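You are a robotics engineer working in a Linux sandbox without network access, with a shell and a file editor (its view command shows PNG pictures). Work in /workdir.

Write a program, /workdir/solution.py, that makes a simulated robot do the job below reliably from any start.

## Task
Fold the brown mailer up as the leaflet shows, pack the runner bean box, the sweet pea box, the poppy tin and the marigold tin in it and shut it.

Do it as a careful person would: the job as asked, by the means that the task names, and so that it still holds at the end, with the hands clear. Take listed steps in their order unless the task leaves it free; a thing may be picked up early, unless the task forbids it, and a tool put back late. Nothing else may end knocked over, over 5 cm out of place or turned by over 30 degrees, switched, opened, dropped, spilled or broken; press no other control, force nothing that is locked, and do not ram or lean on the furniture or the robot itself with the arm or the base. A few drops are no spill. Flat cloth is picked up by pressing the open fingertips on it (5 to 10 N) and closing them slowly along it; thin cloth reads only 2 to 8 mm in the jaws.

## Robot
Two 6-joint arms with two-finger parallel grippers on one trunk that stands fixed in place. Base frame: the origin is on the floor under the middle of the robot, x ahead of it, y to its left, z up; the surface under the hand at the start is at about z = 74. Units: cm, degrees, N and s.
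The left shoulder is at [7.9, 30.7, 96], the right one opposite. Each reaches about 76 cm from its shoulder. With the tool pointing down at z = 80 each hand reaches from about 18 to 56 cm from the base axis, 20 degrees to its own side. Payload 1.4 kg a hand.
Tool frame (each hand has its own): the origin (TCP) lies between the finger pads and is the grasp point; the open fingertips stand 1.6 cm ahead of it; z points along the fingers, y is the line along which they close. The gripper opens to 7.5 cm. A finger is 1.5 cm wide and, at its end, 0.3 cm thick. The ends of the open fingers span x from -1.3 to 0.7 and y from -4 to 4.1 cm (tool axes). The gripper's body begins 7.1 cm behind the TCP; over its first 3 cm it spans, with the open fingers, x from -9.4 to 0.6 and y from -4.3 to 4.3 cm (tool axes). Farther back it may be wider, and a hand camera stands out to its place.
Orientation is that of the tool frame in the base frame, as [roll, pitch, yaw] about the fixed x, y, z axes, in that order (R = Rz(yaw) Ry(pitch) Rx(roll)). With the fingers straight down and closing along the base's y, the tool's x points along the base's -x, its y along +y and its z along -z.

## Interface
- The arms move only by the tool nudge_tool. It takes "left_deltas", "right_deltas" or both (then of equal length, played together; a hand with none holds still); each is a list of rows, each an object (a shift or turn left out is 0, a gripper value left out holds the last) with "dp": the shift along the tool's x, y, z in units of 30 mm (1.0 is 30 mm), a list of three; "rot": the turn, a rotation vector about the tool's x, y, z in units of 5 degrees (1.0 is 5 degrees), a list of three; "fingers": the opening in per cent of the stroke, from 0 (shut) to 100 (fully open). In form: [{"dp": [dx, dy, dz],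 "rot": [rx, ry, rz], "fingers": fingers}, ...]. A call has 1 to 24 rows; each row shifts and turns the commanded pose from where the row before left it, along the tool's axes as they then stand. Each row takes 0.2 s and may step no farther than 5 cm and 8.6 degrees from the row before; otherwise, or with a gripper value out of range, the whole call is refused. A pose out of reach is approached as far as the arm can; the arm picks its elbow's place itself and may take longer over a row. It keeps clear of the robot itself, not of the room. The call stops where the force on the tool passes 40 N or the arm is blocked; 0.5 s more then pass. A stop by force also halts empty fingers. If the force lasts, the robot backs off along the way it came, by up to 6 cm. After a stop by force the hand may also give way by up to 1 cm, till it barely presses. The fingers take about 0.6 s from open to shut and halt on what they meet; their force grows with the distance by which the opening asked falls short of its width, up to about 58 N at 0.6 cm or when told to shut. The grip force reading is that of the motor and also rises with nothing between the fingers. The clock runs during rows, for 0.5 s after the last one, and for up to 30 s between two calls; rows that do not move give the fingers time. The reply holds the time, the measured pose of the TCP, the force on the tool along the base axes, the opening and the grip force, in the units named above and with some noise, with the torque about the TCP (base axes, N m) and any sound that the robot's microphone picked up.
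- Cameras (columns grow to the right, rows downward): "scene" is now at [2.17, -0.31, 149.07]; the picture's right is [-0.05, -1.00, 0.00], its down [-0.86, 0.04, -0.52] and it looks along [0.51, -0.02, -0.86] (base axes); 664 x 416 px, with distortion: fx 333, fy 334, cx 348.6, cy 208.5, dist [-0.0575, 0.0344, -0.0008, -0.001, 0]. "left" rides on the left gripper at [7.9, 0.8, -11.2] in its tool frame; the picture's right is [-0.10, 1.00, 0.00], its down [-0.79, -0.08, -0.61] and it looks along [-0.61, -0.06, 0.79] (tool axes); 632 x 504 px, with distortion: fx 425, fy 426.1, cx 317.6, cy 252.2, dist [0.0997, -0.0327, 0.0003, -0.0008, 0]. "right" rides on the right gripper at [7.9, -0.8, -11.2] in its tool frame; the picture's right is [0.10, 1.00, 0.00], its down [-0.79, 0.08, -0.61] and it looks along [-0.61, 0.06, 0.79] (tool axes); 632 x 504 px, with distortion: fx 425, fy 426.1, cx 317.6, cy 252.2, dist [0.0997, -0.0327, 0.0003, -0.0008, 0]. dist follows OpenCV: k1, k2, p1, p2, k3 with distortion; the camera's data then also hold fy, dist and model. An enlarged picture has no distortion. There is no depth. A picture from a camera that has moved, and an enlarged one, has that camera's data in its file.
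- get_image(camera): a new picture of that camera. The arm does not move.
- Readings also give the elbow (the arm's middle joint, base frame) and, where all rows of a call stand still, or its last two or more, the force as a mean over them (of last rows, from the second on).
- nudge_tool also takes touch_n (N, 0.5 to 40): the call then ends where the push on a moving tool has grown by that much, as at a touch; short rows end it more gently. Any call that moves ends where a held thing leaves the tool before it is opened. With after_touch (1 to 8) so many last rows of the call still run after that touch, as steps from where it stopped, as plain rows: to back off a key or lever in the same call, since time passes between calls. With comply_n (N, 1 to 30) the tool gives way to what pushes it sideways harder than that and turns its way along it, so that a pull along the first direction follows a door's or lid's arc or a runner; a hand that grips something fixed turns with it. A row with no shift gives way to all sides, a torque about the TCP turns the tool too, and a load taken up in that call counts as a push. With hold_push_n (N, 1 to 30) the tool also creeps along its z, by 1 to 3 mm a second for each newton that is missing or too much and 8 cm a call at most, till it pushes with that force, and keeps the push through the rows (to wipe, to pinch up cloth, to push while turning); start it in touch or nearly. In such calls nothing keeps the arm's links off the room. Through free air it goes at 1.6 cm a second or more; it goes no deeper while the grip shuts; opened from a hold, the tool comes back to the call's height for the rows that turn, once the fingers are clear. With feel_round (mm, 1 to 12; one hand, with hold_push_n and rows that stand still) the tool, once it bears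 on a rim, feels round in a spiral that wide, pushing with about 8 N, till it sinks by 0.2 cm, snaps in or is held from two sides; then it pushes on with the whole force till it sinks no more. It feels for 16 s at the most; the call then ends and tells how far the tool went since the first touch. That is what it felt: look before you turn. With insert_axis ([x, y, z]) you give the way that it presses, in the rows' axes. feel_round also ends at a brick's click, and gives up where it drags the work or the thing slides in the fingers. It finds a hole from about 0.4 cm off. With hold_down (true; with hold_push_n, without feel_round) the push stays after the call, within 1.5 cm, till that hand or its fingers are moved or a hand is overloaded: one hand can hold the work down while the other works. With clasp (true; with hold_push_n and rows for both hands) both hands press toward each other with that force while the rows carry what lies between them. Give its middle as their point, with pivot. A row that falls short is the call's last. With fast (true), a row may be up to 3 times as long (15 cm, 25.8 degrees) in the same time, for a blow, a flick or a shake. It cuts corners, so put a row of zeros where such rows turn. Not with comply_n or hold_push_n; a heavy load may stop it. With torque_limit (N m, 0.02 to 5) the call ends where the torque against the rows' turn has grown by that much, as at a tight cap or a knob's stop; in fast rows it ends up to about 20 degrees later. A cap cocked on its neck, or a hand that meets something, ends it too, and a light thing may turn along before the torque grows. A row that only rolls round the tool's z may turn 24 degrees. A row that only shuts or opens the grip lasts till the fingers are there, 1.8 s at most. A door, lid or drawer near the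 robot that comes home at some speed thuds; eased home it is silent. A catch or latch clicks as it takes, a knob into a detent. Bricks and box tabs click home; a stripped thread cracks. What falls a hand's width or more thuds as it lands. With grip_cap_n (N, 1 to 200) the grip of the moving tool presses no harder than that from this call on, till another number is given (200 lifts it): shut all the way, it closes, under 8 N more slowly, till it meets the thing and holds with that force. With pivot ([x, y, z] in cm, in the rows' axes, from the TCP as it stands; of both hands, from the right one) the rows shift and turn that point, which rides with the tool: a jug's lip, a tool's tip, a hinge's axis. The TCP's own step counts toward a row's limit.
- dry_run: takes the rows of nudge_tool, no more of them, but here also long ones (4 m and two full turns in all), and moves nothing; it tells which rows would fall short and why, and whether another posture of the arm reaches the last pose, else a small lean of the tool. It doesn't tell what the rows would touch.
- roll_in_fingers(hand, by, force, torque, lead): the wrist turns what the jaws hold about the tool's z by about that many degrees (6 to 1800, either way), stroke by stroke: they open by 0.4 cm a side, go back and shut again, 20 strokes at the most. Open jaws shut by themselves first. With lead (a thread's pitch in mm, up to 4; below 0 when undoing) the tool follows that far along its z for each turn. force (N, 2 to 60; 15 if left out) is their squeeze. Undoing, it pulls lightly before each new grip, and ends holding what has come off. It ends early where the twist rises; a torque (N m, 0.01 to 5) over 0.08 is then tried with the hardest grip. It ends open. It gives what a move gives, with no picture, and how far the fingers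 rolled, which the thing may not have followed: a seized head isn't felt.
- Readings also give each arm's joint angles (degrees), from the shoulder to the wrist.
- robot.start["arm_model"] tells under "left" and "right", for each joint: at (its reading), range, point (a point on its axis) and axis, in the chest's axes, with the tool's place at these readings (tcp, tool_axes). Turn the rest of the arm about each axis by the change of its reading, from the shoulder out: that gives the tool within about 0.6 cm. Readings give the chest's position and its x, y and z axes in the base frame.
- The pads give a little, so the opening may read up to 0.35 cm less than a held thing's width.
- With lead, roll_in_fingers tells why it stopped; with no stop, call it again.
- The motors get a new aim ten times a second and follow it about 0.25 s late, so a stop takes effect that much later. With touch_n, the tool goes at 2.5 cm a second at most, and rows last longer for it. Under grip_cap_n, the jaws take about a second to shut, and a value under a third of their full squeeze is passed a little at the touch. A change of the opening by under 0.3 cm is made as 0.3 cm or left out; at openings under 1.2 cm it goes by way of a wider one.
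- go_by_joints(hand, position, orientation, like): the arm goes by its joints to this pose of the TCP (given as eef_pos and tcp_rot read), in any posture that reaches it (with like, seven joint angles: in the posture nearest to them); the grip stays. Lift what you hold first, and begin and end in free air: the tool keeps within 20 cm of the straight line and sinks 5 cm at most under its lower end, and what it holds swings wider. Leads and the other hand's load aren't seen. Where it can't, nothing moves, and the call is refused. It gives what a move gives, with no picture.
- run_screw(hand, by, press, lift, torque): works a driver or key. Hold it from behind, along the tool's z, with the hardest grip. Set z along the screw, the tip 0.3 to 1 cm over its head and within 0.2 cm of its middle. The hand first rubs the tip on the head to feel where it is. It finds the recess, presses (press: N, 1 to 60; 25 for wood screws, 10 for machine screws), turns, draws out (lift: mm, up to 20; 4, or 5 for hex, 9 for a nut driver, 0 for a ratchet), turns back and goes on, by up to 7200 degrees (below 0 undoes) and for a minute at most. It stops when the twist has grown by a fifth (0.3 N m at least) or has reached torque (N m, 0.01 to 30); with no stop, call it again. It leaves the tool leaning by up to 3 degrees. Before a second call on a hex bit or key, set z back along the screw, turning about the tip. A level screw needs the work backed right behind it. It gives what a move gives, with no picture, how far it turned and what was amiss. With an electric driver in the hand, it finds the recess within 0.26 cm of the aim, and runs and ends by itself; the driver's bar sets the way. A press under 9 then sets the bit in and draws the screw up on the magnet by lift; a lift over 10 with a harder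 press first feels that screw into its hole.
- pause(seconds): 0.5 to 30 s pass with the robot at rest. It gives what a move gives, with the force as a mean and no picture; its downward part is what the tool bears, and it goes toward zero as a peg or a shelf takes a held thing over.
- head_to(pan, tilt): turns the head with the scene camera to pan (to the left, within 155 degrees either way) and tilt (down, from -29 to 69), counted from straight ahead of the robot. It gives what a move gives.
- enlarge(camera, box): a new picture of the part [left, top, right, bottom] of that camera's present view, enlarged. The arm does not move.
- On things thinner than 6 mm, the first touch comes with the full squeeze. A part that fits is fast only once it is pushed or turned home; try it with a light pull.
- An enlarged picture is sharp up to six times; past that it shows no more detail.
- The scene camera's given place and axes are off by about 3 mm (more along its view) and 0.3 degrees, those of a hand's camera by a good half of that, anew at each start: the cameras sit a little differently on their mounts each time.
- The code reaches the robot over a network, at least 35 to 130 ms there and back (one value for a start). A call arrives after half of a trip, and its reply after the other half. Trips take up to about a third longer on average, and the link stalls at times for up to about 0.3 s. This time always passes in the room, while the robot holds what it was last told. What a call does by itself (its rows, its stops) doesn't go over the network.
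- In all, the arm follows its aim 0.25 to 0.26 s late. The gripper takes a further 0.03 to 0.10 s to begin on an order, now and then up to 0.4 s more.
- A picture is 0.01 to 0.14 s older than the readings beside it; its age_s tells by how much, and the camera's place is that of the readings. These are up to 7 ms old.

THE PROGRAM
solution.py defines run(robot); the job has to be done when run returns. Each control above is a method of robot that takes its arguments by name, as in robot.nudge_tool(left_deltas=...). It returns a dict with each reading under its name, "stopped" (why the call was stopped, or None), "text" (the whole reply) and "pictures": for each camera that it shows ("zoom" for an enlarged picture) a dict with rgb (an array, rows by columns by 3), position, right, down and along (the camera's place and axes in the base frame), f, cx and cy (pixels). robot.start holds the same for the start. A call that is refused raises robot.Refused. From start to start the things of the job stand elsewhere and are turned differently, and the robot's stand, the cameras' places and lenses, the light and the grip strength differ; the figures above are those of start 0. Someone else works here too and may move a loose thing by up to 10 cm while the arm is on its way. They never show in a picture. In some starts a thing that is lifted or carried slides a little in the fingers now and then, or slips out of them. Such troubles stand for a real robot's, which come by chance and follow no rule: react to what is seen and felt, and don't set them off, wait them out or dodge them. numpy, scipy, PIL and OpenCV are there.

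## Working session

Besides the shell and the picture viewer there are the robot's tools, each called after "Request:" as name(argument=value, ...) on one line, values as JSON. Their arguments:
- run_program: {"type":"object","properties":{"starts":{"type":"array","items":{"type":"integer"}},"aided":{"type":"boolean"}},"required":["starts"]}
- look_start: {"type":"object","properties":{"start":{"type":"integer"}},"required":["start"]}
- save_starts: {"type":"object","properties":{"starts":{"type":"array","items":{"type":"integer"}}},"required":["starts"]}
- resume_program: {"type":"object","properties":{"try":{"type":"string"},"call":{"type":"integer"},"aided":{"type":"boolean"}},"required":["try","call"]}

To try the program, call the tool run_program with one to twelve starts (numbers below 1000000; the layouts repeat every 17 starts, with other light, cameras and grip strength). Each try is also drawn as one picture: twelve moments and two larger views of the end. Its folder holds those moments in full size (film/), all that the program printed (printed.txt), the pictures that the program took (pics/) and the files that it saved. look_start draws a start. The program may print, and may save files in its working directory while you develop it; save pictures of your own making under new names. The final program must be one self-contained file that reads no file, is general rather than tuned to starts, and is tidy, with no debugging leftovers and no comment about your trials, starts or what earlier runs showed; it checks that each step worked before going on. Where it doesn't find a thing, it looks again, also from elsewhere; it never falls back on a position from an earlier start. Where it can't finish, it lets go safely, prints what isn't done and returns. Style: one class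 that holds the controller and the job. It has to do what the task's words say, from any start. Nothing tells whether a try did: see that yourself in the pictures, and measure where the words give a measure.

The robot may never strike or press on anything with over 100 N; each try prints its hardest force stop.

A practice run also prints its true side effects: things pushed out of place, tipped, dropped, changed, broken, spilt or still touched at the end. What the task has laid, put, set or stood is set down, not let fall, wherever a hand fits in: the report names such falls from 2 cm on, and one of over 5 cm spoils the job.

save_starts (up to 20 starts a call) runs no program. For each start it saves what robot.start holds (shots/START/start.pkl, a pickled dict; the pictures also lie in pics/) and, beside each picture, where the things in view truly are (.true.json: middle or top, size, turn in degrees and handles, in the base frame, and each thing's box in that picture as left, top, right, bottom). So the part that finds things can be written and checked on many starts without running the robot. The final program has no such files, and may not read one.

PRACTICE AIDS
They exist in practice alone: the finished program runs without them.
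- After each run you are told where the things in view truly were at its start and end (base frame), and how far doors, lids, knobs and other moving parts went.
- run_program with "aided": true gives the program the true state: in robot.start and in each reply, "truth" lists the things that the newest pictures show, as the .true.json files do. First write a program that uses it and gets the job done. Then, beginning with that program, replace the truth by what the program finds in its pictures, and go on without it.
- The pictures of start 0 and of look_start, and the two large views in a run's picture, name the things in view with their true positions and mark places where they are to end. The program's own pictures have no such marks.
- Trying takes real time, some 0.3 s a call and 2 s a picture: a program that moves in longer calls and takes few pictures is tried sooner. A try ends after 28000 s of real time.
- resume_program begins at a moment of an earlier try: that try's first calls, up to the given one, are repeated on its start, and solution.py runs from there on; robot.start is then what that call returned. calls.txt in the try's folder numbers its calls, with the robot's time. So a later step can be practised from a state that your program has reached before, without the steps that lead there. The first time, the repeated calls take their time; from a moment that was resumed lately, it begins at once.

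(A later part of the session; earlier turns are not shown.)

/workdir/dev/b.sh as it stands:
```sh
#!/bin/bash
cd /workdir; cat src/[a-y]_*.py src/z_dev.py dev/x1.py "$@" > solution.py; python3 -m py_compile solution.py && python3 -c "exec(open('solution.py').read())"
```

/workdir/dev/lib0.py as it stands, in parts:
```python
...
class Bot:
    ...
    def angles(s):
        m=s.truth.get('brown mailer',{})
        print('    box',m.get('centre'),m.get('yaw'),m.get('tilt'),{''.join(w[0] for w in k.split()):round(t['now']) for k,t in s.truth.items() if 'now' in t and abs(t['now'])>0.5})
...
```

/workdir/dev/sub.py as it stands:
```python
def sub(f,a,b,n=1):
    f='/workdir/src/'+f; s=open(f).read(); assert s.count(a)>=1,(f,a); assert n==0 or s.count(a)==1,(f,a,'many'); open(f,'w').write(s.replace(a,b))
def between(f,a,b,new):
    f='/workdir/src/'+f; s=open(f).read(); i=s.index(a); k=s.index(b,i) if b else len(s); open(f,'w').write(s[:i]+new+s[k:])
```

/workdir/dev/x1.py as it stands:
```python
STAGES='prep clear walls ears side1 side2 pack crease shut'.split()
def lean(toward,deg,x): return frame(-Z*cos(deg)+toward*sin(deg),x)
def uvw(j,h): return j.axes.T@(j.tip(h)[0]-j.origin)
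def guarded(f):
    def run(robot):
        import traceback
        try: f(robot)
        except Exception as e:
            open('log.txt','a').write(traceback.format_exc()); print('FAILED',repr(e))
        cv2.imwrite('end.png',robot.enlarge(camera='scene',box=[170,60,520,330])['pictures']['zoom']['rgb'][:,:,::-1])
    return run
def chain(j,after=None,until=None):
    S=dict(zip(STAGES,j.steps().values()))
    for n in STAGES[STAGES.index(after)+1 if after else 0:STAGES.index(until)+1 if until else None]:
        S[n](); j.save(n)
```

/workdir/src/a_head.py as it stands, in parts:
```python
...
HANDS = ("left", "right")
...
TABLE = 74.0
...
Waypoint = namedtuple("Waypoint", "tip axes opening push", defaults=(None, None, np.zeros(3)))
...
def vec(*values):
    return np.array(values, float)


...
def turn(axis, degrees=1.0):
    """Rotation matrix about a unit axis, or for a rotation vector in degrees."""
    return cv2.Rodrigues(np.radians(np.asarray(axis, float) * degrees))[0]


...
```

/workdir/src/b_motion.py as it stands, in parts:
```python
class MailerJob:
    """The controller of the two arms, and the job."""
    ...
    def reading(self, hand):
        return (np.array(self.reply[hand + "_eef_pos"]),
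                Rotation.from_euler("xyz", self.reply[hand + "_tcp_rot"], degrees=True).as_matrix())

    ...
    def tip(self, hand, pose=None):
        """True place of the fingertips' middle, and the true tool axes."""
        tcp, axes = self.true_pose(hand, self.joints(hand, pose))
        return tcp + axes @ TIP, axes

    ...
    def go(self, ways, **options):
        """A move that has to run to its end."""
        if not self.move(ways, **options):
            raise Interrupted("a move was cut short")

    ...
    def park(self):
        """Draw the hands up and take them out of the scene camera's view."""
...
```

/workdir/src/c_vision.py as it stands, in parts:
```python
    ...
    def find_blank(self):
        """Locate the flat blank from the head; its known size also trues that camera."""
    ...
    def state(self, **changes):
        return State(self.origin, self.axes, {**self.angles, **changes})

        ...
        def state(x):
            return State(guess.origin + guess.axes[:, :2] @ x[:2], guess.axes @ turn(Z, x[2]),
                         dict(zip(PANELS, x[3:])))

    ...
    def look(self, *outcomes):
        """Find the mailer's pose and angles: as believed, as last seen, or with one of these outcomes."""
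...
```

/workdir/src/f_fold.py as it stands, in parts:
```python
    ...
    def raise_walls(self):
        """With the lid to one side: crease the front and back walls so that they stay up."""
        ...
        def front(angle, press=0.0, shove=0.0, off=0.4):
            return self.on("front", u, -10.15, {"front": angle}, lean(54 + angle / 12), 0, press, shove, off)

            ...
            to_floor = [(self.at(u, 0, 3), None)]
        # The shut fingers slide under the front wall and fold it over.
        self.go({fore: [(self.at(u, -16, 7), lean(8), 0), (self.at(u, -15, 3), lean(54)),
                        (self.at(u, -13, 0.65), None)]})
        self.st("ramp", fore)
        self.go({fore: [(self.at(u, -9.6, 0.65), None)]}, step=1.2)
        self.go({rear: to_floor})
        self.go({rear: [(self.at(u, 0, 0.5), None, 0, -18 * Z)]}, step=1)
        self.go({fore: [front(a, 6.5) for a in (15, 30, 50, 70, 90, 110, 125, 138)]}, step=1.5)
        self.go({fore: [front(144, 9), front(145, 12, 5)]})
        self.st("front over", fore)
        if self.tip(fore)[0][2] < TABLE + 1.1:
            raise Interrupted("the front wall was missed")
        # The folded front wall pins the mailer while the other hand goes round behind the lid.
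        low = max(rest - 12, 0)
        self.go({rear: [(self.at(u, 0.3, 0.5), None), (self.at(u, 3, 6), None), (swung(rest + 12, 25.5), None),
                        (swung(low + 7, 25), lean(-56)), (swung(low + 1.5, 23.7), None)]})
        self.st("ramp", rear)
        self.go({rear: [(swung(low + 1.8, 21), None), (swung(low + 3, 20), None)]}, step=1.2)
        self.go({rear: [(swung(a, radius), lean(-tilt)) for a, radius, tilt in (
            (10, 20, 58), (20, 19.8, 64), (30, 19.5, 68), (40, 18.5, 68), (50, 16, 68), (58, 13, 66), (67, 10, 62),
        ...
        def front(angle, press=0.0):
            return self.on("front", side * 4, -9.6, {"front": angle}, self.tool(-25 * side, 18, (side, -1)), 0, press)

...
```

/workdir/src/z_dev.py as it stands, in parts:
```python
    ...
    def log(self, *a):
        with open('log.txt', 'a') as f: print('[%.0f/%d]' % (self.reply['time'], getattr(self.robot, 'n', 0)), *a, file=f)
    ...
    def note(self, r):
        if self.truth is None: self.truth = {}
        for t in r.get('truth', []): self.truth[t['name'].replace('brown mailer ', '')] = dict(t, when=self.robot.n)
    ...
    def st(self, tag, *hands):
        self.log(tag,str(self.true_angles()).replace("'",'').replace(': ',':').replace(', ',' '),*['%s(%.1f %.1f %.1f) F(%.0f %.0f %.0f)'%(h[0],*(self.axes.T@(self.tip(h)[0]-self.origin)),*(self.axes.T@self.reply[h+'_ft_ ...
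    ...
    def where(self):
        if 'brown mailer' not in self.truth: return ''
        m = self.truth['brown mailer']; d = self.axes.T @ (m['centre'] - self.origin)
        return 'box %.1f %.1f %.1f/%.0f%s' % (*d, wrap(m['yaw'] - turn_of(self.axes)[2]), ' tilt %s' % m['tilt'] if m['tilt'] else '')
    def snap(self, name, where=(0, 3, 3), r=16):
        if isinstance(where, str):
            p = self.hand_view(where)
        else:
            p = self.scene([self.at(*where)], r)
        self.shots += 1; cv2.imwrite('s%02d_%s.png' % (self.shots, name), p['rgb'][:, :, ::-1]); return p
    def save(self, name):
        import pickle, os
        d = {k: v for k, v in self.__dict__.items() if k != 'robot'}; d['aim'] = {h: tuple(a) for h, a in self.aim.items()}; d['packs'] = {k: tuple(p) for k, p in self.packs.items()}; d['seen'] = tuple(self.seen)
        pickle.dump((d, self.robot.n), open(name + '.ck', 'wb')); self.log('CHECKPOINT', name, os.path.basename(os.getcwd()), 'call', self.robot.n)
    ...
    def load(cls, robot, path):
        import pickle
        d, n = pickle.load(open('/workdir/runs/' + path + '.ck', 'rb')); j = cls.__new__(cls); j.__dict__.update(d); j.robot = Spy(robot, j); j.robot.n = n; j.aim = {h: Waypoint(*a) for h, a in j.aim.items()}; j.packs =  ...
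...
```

View /tmp/v.png

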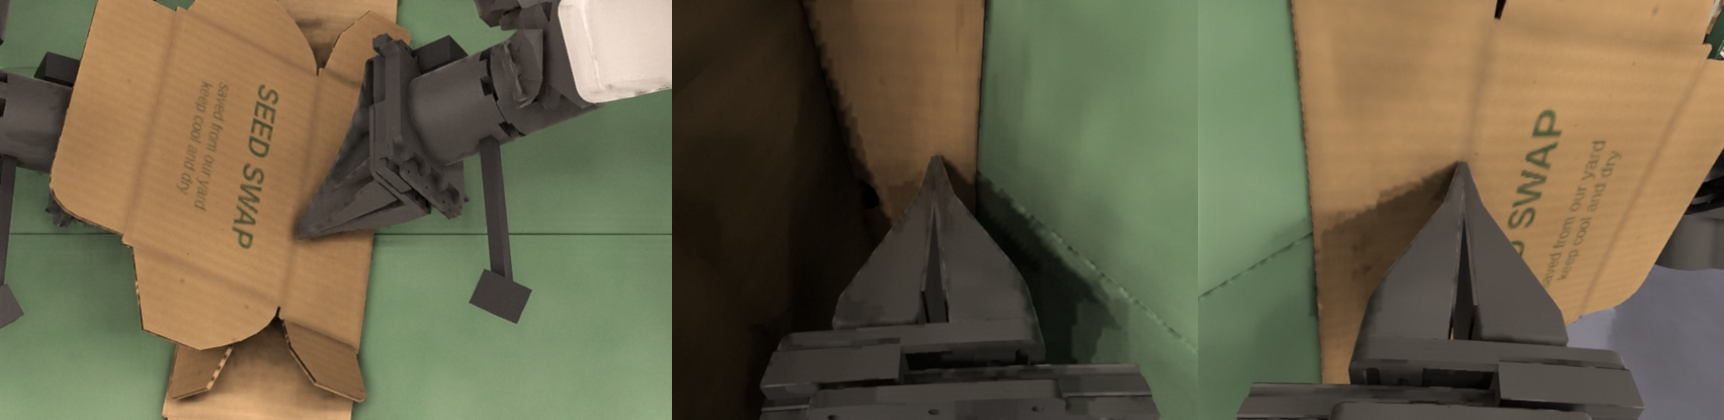

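```bash
cd /workdir && cat src/e_slide.py | sed -n '/def place_blank/,$p'; cat > dev/e73.py <<'E'
@guarded
def run(robot):
    j=MailerJob.load(robot,'121_start317/clear')
    j.reply=robot.start; j.truth={}; j.note(robot.start); j.astray=True; j.park()
    j.find_blank(); j.log(j.where())
    OUT=dict(front=84, back=14, floor=12), dict(front=20, back=6, floor=6), dict(front=84, back=40)
    j.raise_walls(); j.look(*OUT); j.save('first')
    j.raise_walls(); j.look(*OUT); j.save('second')
E
dev/b.sh dev/e73.py
```

```text
    def place_blank(self):
        """Slide the blank between two fingertips until it lies in front with the lid to one side."""
        shunned = []
        for slides in range(9):
            before = self.out_of_place(self.origin, self.axes)
            if before < 3.5 + 0.35 * slides and self.room_for(self.origin, self.axes) > 0.7:
                return
            if not (plan := self.plan_slide(shunned)):
                break
            _, k, notches, way = plan
            self.log("slide %.1f -> %.1f" % (before, plan[0]), [n[0][:2] for n in notches], len(way),
                     [round(np.degrees(np.arccos(-p.axes[2, 2].clip(-1, 1)))) for w in (way[0], way[-1]) for p in w.values()])
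            start = self.in_notches(notches, self.origin, self.axes, 2.2)
            if self.move({hand: self.way_to(hand, point.tip + 7 * Z, point.axes, 0)
                          + [(point.tip + Z, None), point._replace(push=-4 * Z)] for hand, point in start.items()}):
                self.move({hand: [points[hand] for points in way] for hand in HANDS}, step=1.3, swing=5)
            self.move({hand: [(self.aim[hand].tip + 1.5 * Z, None)] for hand in HANDS}, step=0.5)
            self.park()
            self.find_blank()
            if self.out_of_place(self.origin, self.axes) > before - 2:
                shunned.append(k)
        raise Unfinished("the flat mailer could not be slid into place")
```

Request:
resume_program(try="120_start317", call=130, aided=true)

```text
start 317: the program ran to its end; ended at 391 s after 44 calls; force stops 0; side effects: none; picture: runs/125_start317/film.png
truly, at the start (base frame, cm): brown mailer middle [55.2, -15.1, 74.1], turned 109.0 degrees; runner bean box middle [73.7, 17.8, 75.0], turned -89.0 degrees; brown mailer inside top [54.8, -15.3, 74.3], turned 109.0 degrees; sweet pea box middle [40.6, 11.4, 74.9], turned 163.0 degrees; poppy tin middle [64.3, -47.7, 74.8], turned 128.0 degrees; marigold tin middle [50.9, -40.0, 74.8], turned -94.0 degrees; brown mailer left lid wing middle [42.7, -31.2, 74.1], turned to 0.0 degrees (shut 90.0, open 0.0); brown mailer tuck flap middle [31.6, -23.3, 74.1], turned to -0.0 degrees (shut 90.0, open 0.0)
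truly, at the end (base frame, cm): brown mailer middle [48.8, 6.6, 74.1], turned 168.0 degrees; runner bean box middle [53.8, 42.2, 75.0], turned 4.0 degrees; brown mailer inside top [48.7, 6.2, 74.3], turned 168.0 degrees; sweet pea box middle [40.1, 38.8, 74.9], turned -165.0 degrees; poppy tin middle [64.3, -47.7, 74.8], turned 128.0 degrees; marigold tin middle [39.6, -55.0, 74.8], turned 144.0 degrees; brown mailer right front ear middle [38.4, 16.0, 76.6], turned to -8.4 degrees (shut 90.0, open 0.0); brown mailer right inner wall middle [29.8, 10.8, 74.1], turned to -0.1 degrees (shut 90.0, open 0.0); brown mailer right wall top middle [32.9, 10.1, 74.2], turned to -0.1 degrees (shut 90.0, open 0.0); brown mailer right outer wall middle [36.1, 9.4, 74.2], turned to 0.0 degrees (shut 90.0, open 0.0); drain plate middle [49.0, 76.5, 74.9], turned -90.0 degrees
truly, parts that move: brown mailer left lid wing turns from 90 (shut) to 0 (open) degrees: 0 at the start, 0 to 0.4 on the way, 0.4 at the end; brown mailer tuck flap turns from 90 (shut) to 0 (open) degrees: -0 at the start, -0.1 to 1.1 on the way, 0.1 at the end; brown mailer lid turns from 90 (shut) to 0 (open) degrees: -0 at the start, -1.9 to 1.8 on the way, 0.1 at the end; brown mailer left back ear turns from 90 (shut) to 0 (open) degrees: 0 at the start, -11.9 to 0.4 on the way, -8.6 at the end; brown mailer back wall turns from 90 (shut) to 0 (open) degrees: -0 at the start, -0 to 145 on the way, 84.5 at the end; brown mailer right inner wall turns from 90 (shut) to 0 (open) degrees: 0 at the start, -0.1 to 0 on the way, -0.1 at the end; brown mailer right wall top turns from 90 (shut) to 0 (open) degrees: 0 at the start, -0.1 to 0 on the way, -0.1 at the end; brown mailer right outer wall turns from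 90 (shut) to 0 (open) degrees: -0 at the start, -0 to 2.4 on the way, 0 at the end
```

```bash
cd /workdir && cut -c1-190 runs/125_start317/log.txt
```

```text
[201/125] box -0.3 -0.0 0.2/0
[216/130] lift 12 lag 0.03 {bw:30 fw:8 row:2} l(3.3 -4.5 9.7) F(2 -12 4) box -0.3 0.8 3.0/0 tilt 30
[218/131] rocked {bw:7 row:2} box -0.3 0.1 0.9/0 tilt 7
[221/132] ramp {bw:7 row:2} l(2.9 -13.2 1.0) F(1 -0 -0) box -0.3 0.1 0.9/0 tilt 7
[232/137] front over {rfe:-10 bw:8 fw:140 lfe:-10} l(2.7 -3.7 1.7) F(1 -7 15) box -0.2 0.1 0.1/0
[237/138] ramp {rfe:-12 bw:8 fw:142 lfe:-12} r(2.9 29.5 0.9) F(-0 1 1) box -0.3 0.4 0.1/0
[243/140] back over {rfe:-12 l:2 bw:138 rbe:-2 fw:142 lfe:-12} r(3.2 1.7 4.0) F(4 7 6) l(2.7 -3.4 1.7) F(1 -6 14) box -0.3 0.4 0.1/0
[244/143] pressed {rfe:-12 l:2 bw:145 rbe:-21 fw:142} r(3.2 1.5 3.7) F(5 8 8) l(2.7 -3.3 1.7) F(-0 -8 11) box -0.3 0.4 0.1/0
[298/147] LOOK1 48.6 0.1/175 front:86 back:84 rbe:-6 mis 0.000 | err -0.2 -0.2/0 
[298/147] CHECKPOINT first 125_start317 call 147
[312/149] ramp {bw:99 rbe:-8 fw:85 lbe:-8} l(2.8 -13.2 0.9) F(0 1 1) box 0.7 -2.7 0.1/-5
[321/154] front over {rfe:-5 bw:88 rbe:-9 fw:139 lbe:-9} l(3.9 -0.4 3.0) F(3 5 15) box 0.5 -3.9 0.1/-5
[326/155] ramp {rfe:-13 bw:86 rbe:-9 fw:143 lbe:-9} r(3.0 12.5 22.9) F(-1 -1 1) box 0.4 -4.3 0.1/-4
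[330/157] back over {rfe:-14 bw:86 rbe:-9 fw:143 lbe:-9} r(3.7 1.3 2.2) F(5 1 0) l(3.8 -0.5 2.7) F(1 6 14) box 0.4 -4.3 0.1/-4
[331/160] pressed {rfe:-19 bw:86 rbe:-9 fw:145 lbe:-9} r(3.9 1.3 0.9) F(-0 1 1) l(3.8 -0.4 2.8) F(-1 3 12) box 0.4 -4.4 0.1/-4
[385/164] LOOK2 48.7 6.6/167 front:68 back:86 lfe:-7 lbe:-6 rfe:-8 rbe:-8 mis 0.000 | err 0.1 0.0/-1 
[385/164] CHECKPOINT second 125_start317 call 164
```

Request:
resume_program(try="120_start317", call=142, aided=true)

```text
start 317: the program ran to its end; ended at 275 s after 23 calls; force stops 0; side effects: seed mailer back is still touched; picture: runs/126_start317/film.png
truly, at the start (base frame, cm): brown mailer middle [55.2, -15.1, 74.1], turned 109.0 degrees; runner bean box middle [73.7, 17.8, 75.0], turned -89.0 degrees; brown mailer inside top [54.8, -15.3, 74.3], turned 109.0 degrees; sweet pea box middle [40.6, 11.4, 74.9], turned 163.0 degrees; poppy tin middle [64.3, -47.7, 74.8], turned 128.0 degrees; marigold tin middle [50.9, -40.0, 74.8], turned -94.0 degrees; brown mailer left lid wing middle [42.7, -31.2, 74.1], turned to 0.0 degrees (shut 90.0, open 0.0); brown mailer tuck flap middle [31.6, -23.3, 74.1], turned to -0.0 degrees (shut 90.0, open 0.0)
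truly, at the end (base frame, cm): brown mailer middle [49.4, -6.0, 76.1], turned 179.0 degrees; runner bean box middle [53.8, 42.2, 75.0], turned 4.0 degrees; brown mailer inside top [49.4, -6.4, 76.1], turned 179.0 degrees; sweet pea box middle [40.1, 38.8, 74.9], turned -165.0 degrees; brown mailer back wall middle [49.4, -14.2, 74.2], turned to 19.6 degrees (shut 90.0, open 0.0); brown mailer front wall middle [49.5, -0.6, 80.9], turned to 69.9 degrees (shut 90.0, open 0.0); brown mailer right back ear middle [37.1, -13.9, 74.2], turned to 0.1 degrees (shut 90.0, open 0.0); brown mailer lid middle [49.3, -22.6, 74.2], turned to 0.4 degrees (shut 90.0, open 0.0); brown mailer right lid wing middle [38.2, -22.6, 74.2], turned to 0.1 degrees (shut 90.0, open 0.0); brown mailer right front ear middle [37.3, -0.5, 80.8], turned to -1.0 degrees (shut 90.0, open 0.0); brown mailer right outer wall middle [36.4, -5.9, 76.2], turned to 2.0 degrees (shut 90.0, open 0.0); brown mailer right wall top middle [33.2, -5.9, 76.3], turned to -0.1 degrees (shut 90.0, open 0.0); brown mailer tuck flap middle [49.2, -30.6, 74.2], turned to 0.1 degrees (shut 90.0, open 0.0); brown mailer left back ear middle [61.6, -14.2, 74.2], turned to 0.4 degrees (shut 90.0, open 0.0); brown mailer left lid wing middle [60.4, -22.8, 74.2], turned to 0.4 degrees (shut 90.0, open 0.0); brown mailer left front ear middle [61.7, -0.7, 80.8], turned to -1.0 degrees (shut 90.0, open 0.0)
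truly, parts that move: brown mailer left lid wing turns from 90 (shut) to 0 (open) degrees: 0 at the start, 0 to 0.4 on the way, 0.4 at the end; brown mailer tuck flap turns from 90 (shut) to 0 (open) degrees: -0 at the start, -0 to 0.1 on the way, 0.1 at the end; brown mailer right front ear turns from 90 (shut) to 0 (open) degrees: 0 at the start, -3.9 to 0 on the way, -1 at the end; brown mailer right lid wing turns from 90 (shut) to 0 (open) degrees: -0 at the start, -0 to 0.1 on the way, 0.1 at the end; brown mailer lid turns from 90 (shut) to 0 (open) degrees: -0 at the start, -0.4 to 0.4 on the way, 0.4 at the end; brown mailer back wall turns from 90 (shut) to 0 (open) degrees: -0 at the start, -0 to 52.1 on the way, 19.6 at the end; brown mailer right back ear turns from 90 (shut) to 0 (open) degrees: 0 at the start, 0 to 0.2 on the way, 0.1 at the end; brown mailer front wall turns from 90 (shut) to 0 (open) degrees: -0 at the start, -0 to 136.9 on the way, 69.9 at the end
FAILED Interrupted('the card slipped off the finger')
```

```bash
cd /workdir && cat > dev/e72.py <<'E'
@guarded
def run(robot):
    j=MailerJob.load(robot,'121_start317/clear')
    j.reply=robot.start; j.truth={}; j.note(robot.start)
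    for h in HANDS: j.command[h]=j.reading(h); j.aim[h]=Waypoint(*j.tip(h))
    j.reply=j.robot.pause(seconds=0.5)
    j.robot.enlarge(camera='scene',box=[170,60,520,330])
    m=j.truth['brown mailer']; j.origin=vec(*m['centre'][:2],TABLE); j.axes=turn(Z,m['yaw'])
    j.st('now',*HANDS); j.log(m['centre'], m['yaw'])
    j.snap('l','left')
E
dev/b.sh dev/e72.py
```

```text
(no output)
```

Request:
resume_program(try="120_start317", call=142, aided=true)

```text
start 317: the program ran to its end; ended at 231 s after 4 calls; force stops 0; side effects: seed mailer is still touched; seed mailer front is still touched; picture: runs/127_start317/film.png
truly, at the start (base frame, cm): brown mailer middle [55.2, -15.1, 74.1], turned 109.0 degrees; runner bean box middle [73.7, 17.8, 75.0], turned -89.0 degrees; brown mailer inside top [54.8, -15.3, 74.3], turned 109.0 degrees; sweet pea box middle [40.6, 11.4, 74.9], turned 163.0 degrees; poppy tin middle [64.3, -47.7, 74.8], turned 128.0 degrees; marigold tin middle [50.9, -40.0, 74.8], turned -94.0 degrees; brown mailer left lid wing middle [42.7, -31.2, 74.1], turned to 0.0 degrees (shut 90.0, open 0.0); brown mailer tuck flap middle [31.6, -23.3, 74.1], turned to -0.0 degrees (shut 90.0, open 0.0)
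truly, at the end (base frame, cm): brown mailer middle [49.1, 2.2, 74.1], turned 171.0 degrees; brown mailer inside top [49.0, 1.8, 74.3], turned 171.0 degrees; sweet pea box middle [40.1, 38.8, 74.9], turned -165.0 degrees; poppy tin middle [64.3, -47.7, 74.8], turned 128.0 degrees; marigold tin middle [39.6, -55.0, 74.8], turned 144.0 degrees; brown mailer front wall middle [49.7, 5.7, 76.1], turned to 137.1 degrees (shut 90.0, open 0.0); brown mailer back wall middle [47.7, -6.2, 74.5], turned to 7.6 degrees (shut 90.0, open 0.0); brown mailer right front ear middle [37.6, 7.9, 76.2], turned to -4.7 degrees (shut 90.0, open 0.0); brown mailer right outer wall middle [36.3, 4.3, 74.2], turned to 0.1 degrees (shut 90.0, open 0.0); brown mailer right back ear middle [35.7, -4.1, 74.5], turned to 0.1 degrees (shut 90.0, open 0.0); brown mailer right wall top middle [33.1, 4.8, 74.2], turned to -0.1 degrees (shut 90.0, open 0.0); brown mailer left front ear middle [61.8, 4.0, 76.2], turned to -4.7 degrees (shut 90.0, open 0.0); brown mailer lid middle [46.4, -14.4, 75.6], turned to -0.1 degrees (shut 90.0, open 0.0); brown mailer right inner wall middle [29.9, 5.3, 74.2], turned to -0.0 degrees (shut 90.0, open 0.0); brown mailer right lid wing middle [35.5, -12.7, 75.7], turned to 0.1 degrees (shut 90.0, open 0.0); brown mailer left outer wall middle [61.9, 0.1, 74.2], turned to 0.0 degrees (shut 90.0, open 0.0)
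truly, parts that move: brown mailer left lid wing turns from 90 (shut) to 0 (open) degrees: 0 at the start, 0 to 0 on the way, 0 at the end; brown mailer tuck flap turns from 90 (shut) to 0 (open) degrees: -0 at the start, -0 to -0 on the way, -0 at the end; brown mailer front wall turns from 90 (shut) to 0 (open) degrees: 136.9 at the start, 136.9 to 137.1 on the way, 137.1 at the end; brown mailer back wall turns from 90 (shut) to 0 (open) degrees: 7.6 at the start, 7.6 to 7.6 on the way, 7.6 at the end; brown mailer right front ear turns from 90 (shut) to 0 (open) degrees: -3.9 at the start, -4.7 to -3.9 on the way, -4.7 at the end; brown mailer right outer wall turns from 90 (shut) to 0 (open) degrees: 0.1 at the start, 0.1 to 0.1 on the way, 0.1 at the end; brown mailer right back ear turns from 90 (shut) to 0 (open) degrees: 0.1 at the start, 0.1 to 0.1 on the way, 0.1 at the end; brown mailer right wall top turns from 90 (shut) to 0 (open) degrees: -0.1 at the start, -0.1 to -0.1 on the way, -0.1 at the end
```

```bash
cd /workdir && cut -c1-190 runs/127_start317/log.txt
```

```text
[230/123] now {fw:137 bw:8 rfe:-5 lfe:-5} l(2.4 -4.4 1.4) F(1 -9 14) r(3.5 1.1 -0.1) F(1 3 22) box 0.0 0.0 0.1/0
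[230/123] [49.1, 2.2, 74.1] 171.0
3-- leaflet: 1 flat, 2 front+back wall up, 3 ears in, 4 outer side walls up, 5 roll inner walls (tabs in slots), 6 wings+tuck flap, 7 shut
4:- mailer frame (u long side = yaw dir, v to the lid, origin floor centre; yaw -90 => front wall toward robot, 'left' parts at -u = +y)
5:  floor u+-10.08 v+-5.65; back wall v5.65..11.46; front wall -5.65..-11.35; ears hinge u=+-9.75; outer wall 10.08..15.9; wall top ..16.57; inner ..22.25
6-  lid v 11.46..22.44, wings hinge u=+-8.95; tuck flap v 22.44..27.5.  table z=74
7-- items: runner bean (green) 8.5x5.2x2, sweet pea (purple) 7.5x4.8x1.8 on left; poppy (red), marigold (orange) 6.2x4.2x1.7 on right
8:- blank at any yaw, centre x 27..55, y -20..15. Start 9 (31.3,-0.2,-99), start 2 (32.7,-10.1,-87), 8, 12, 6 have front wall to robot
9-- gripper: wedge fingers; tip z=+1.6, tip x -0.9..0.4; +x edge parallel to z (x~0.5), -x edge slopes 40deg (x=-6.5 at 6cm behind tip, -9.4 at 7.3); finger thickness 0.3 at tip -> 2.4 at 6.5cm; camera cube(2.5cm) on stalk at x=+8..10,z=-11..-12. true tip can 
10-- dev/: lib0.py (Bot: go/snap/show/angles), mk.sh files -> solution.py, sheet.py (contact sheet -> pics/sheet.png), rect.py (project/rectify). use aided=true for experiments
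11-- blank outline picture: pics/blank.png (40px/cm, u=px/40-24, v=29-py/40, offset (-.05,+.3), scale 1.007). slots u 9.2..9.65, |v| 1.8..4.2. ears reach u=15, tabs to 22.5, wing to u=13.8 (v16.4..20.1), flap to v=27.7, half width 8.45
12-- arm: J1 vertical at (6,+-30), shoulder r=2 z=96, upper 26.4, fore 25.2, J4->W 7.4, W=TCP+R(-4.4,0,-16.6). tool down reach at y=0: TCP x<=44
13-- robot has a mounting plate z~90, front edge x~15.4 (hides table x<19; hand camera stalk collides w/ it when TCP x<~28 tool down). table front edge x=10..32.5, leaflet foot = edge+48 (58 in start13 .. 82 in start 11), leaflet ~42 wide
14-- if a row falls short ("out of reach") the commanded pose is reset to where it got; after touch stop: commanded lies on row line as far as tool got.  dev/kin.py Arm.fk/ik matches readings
--
--
51-- [08:45] lid v2 works (076_start24: front-wall hold, wings then flap, tuck with guard finger). press_side added. build: dev/b.sh dev/eN.py (x1 included)
52:- [11:15 Dec29] gripper has ~35N stiction: hard pinch only reaches 58N half of the time -> seat_tabs loops. gather_side (retry from curled) works. square_up: clasp (yaw,y) or shove (x) works; finger backs are slippery. dev/sub.py has sub()/between() edit he
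53-- [run 088] 8/8 aided (34 35 36 41 43 44 46 47) finished, no side effects (bak/src_088)
54-- [13:00] run 089 10/10 aided. Slips DO occur (~2.5% of carries, recovered). Drops outside box recovered (091); a pack dropped inside against a side wall blocks the wing (accepted).
55-- [13:20] dev/final.py builds the stripped final solution.py (python3 dev/final.py [out])
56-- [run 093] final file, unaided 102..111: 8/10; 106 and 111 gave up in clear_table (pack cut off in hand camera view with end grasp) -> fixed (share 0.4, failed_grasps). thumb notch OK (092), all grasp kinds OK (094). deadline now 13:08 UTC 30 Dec
57-- [run 095] final (bak/final_095.py) unaided 112-118,123,128,130: 9/10; 115 (layout 13) gave up at ears, "move cut short" x4 with mailer at x=35; 116 one 40 N force stop (recovered)
58-- 115's cause: pin_floor at v=-2.4 with mailer x=38.3 -> "arm would meet the robot's body" (hand camera vs stand); let_go then dragged the mailer to x=35. To see a reply: resume_program with /tmp/show.py (prints robot.start['text'])
```

```bash
cd /workdir && python3 - <<'E'
exec(open('/workdir/dev/sub.py').read())
sub('f_fold.py','''        self.go({fore: [front(a, 6.5) for a in (15, 30, 50, 70, 90, 110, 125, 138)]}, step=1.5)
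        self.go({fore: [front(144, 9), front(145, 12, 5)]})
        self.st("front over", fore)
        if self.tip(fore)[0][2] < TABLE + 1.1:
''','''        fold = [front(a, 6.5) for a in (15, 30, 50, 70, 90, 110, 125, 138)]
        for _ in range(3):
            self.go({fore: fold}, step=1.5)
            self.go({fore: [front(144, 9), front(145, 12, 5)]})
            self.st("front over", fore)
            if self.tip(fore)[0][2] > TABLE + 1.75:
                break
            # A finger that has slid down to the crease lets the wall up and sets on anew.
            fold = [front(a, off=0.5) for a in (135, 110, 80, 60)] + [front(a, a / 10 - 7) for a in (80, 110, 125, 138)]
        if self.tip(fore)[0][2] < TABLE + 1.1:
''')
E
cat > dev/e74.py <<'E'
@guarded
def run(robot):
    j=MailerJob.load(robot,'121_start317/clear')
    j.reply=robot.start; j.truth={}; j.note(robot.start)
    j.robot.enlarge(camera='scene',box=[170,60,520,330])
    j.origin=vec(49.1,2.2,TABLE); j.axes=turn(Z,171); j.angles['front']=20; j.seen=j.state()
    real=j.robot; go=j.go; count=[0]
    class Fake:
        n=0
        def nudge_tool(s,**k): return robot.start
    def go2(ways,**k):
        count[0]+=1; j.robot=Fake() if count[0]<=7 else real
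        go(ways,**k)
    j.go=go2
    OUT=dict(front=84, back=14, floor=12), dict(front=20, back=6, floor=6), dict(front=84, back=40)
    j.raise_walls(); del j.go; j.astray=True; j.look(*OUT); j.save('first')
E
dev/b.sh dev/e74.py
```

```text
(no output)
```

Request:
resume_program(try="120_start317", call=142, aided=true)

```text
start 317: the program ran to its end; ended at 309 s after 16 calls; force stops 0; side effects: none; picture: runs/128_start317/film.png
truly, at the start (base frame, cm): brown mailer middle [55.2, -15.1, 74.1], turned 109.0 degrees; runner bean box middle [73.7, 17.8, 75.0], turned -89.0 degrees; brown mailer inside top [54.8, -15.3, 74.3], turned 109.0 degrees; sweet pea box middle [40.6, 11.4, 74.9], turned 163.0 degrees; poppy tin middle [64.3, -47.7, 74.8], turned 128.0 degrees; marigold tin middle [50.9, -40.0, 74.8], turned -94.0 degrees; brown mailer left lid wing middle [42.7, -31.2, 74.1], turned to 0.0 degrees (shut 90.0, open 0.0); brown mailer tuck flap middle [31.6, -23.3, 74.1], turned to -0.0 degrees (shut 90.0, open 0.0)
truly, at the end (base frame, cm): brown mailer middle [49.0, 0.9, 74.1], turned 174.0 degrees; runner bean box middle [53.8, 42.2, 75.0], turned 4.0 degrees; brown mailer inside top [49.0, 0.5, 74.3], turned 174.0 degrees; sweet pea box middle [40.1, 38.8, 74.9], turned -165.0 degrees; poppy tin middle [64.3, -47.7, 74.8], turned 128.0 degrees; marigold tin middle [39.6, -55.0, 74.8], turned 144.0 degrees; brown mailer right front ear middle [37.6, 8.5, 76.9], turned to -13.2 degrees (shut 90.0, open 0.0)
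truly, parts that move: brown mailer left lid wing turns from 90 (shut) to 0 (open) degrees: 0 at the start, 0 to 0.4 on the way, 0.4 at the end; brown mailer tuck flap turns from 90 (shut) to 0 (open) degrees: -0 at the start, -0 to 1.1 on the way, 1.1 at the end; brown mailer front wall turns from 90 (shut) to 0 (open) degrees: 136.9 at the start, 88.3 to 147.8 on the way, 88.3 at the end; brown mailer back wall turns from 90 (shut) to 0 (open) degrees: 7.6 at the start, 7.6 to 143.5 on the way, 83.6 at the end; brown mailer right front ear turns from 90 (shut) to 0 (open) degrees: -3.9 at the start, -27.8 to -3.9 on the way, -13.2 at the end; brown mailer right outer wall turns from 90 (shut) to 0 (open) degrees: 0.1 at the start, 0 to 0.1 on the way, 0 at the end; brown mailer right back ear turns from 90 (shut) to 0 (open) degrees: 0.1 at the start, -16.7 to 0.1 on the way, -5.1 at the end; brown mailer right wall top turns from 90 (shut) to 0 (open) degrees: -0.1 at the start, -0.1 to -0.1 on the way, -0.1 at the end
```

```bash
cd /workdir && cut -c1-190 runs/128_start317/log.txt | tail -9
```

```text
[229/0] ramp {fw:137 bw:8 rfe:-4 lfe:-4} l(2.4 -4.4 1.4) F(2 -9 15) box 0.0 0.0 0.1/0
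[229/0] front over {fw:137 bw:8 rfe:-4 lfe:-4} l(2.4 -4.4 1.4) F(2 -9 15) box 0.0 0.0 0.1/0
[235/124] front over {fw:143 bw:8 rfe:-16 lfe:-16} l(3.4 -3.0 2.2) F(3 -4 15) box 0.0 0.0 0.1/0
[240/125] ramp {fw:145 bw:8 rfe:-20 lfe:-20} r(3.4 29.4 1.0) F(-0 -0 1) box 0.0 0.0 0.1/0
[246/127] back over {fw:146 bw:137 rfe:-23 rbe:-2 lfe:-23 l:2} r(3.8 1.2 4.0) F(4 6 6) l(3.4 -2.9 2.1) F(-0 -3 14) box 0.0 0.0 0.1/0
[247/130] pressed {fw:148 bw:144 rfe:-28 rbe:-17 lfe:-28 l:2} r(3.8 1.1 3.8) F(3 6 8) l(3.4 -2.8 2.2) F(-1 -6 12) box 0.0 0.0 0.1/0
[303/136] LOOK1 49.2 1.1/174 front:88 back:84 lfe:-10 rfe:-12 mis 0.000 | err -0.1 -0.2/-0 
[303/136] CHECKPOINT first 128_start317 call 136
```

```bash
cd /workdir && python3 - <<'E'
exec(open('/workdir/dev/sub.py').read())
sub('f_fold.py','> TABLE + 1.75:','> TABLE + 1.9:')
sub('f_fold.py','''            # A finger that has slid down to the crease lets the wall up and sets on anew.
''','''            # Near the crease the finger lacks leverage: it lets the wall up and sets on anew.
''')
E
python3 dev/final.py && cp solution.py bak/final_129.py && cp -r src bak/src_129 && diff bak/final_120.py solution.py
```

```text
unused globals/methods ['run']
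unused attrs set() unknown attrs set()
1963 lines; long: []
1414,1415c1414,1421
<         self.go({fore: [front(a, 6.5) for a in (15, 30, 50, 70, 90, 110, 125, 138)]}, step=1.5)
<         self.go({fore: [front(144, 9), front(145, 12, 5)]})
---
>         fold = [front(a, 6.5) for a in (15, 30, 50, 70, 90, 110, 125, 138)]
>         for _ in range(3):
>             self.go({fore: fold}, step=1.5)
>             self.go({fore: [front(144, 9), front(145, 12, 5)]})
>             if self.tip(fore)[0][2] > TABLE + 1.9:
>                 break
>             # Near the crease the finger lacks leverage: it lets the wall up and sets on anew.
>             fold = [front(a, off=0.5) for a in (135, 110, 80, 60)] + [front(a, a / 10 - 7) for a in (80, 110, 125, 138)]
```

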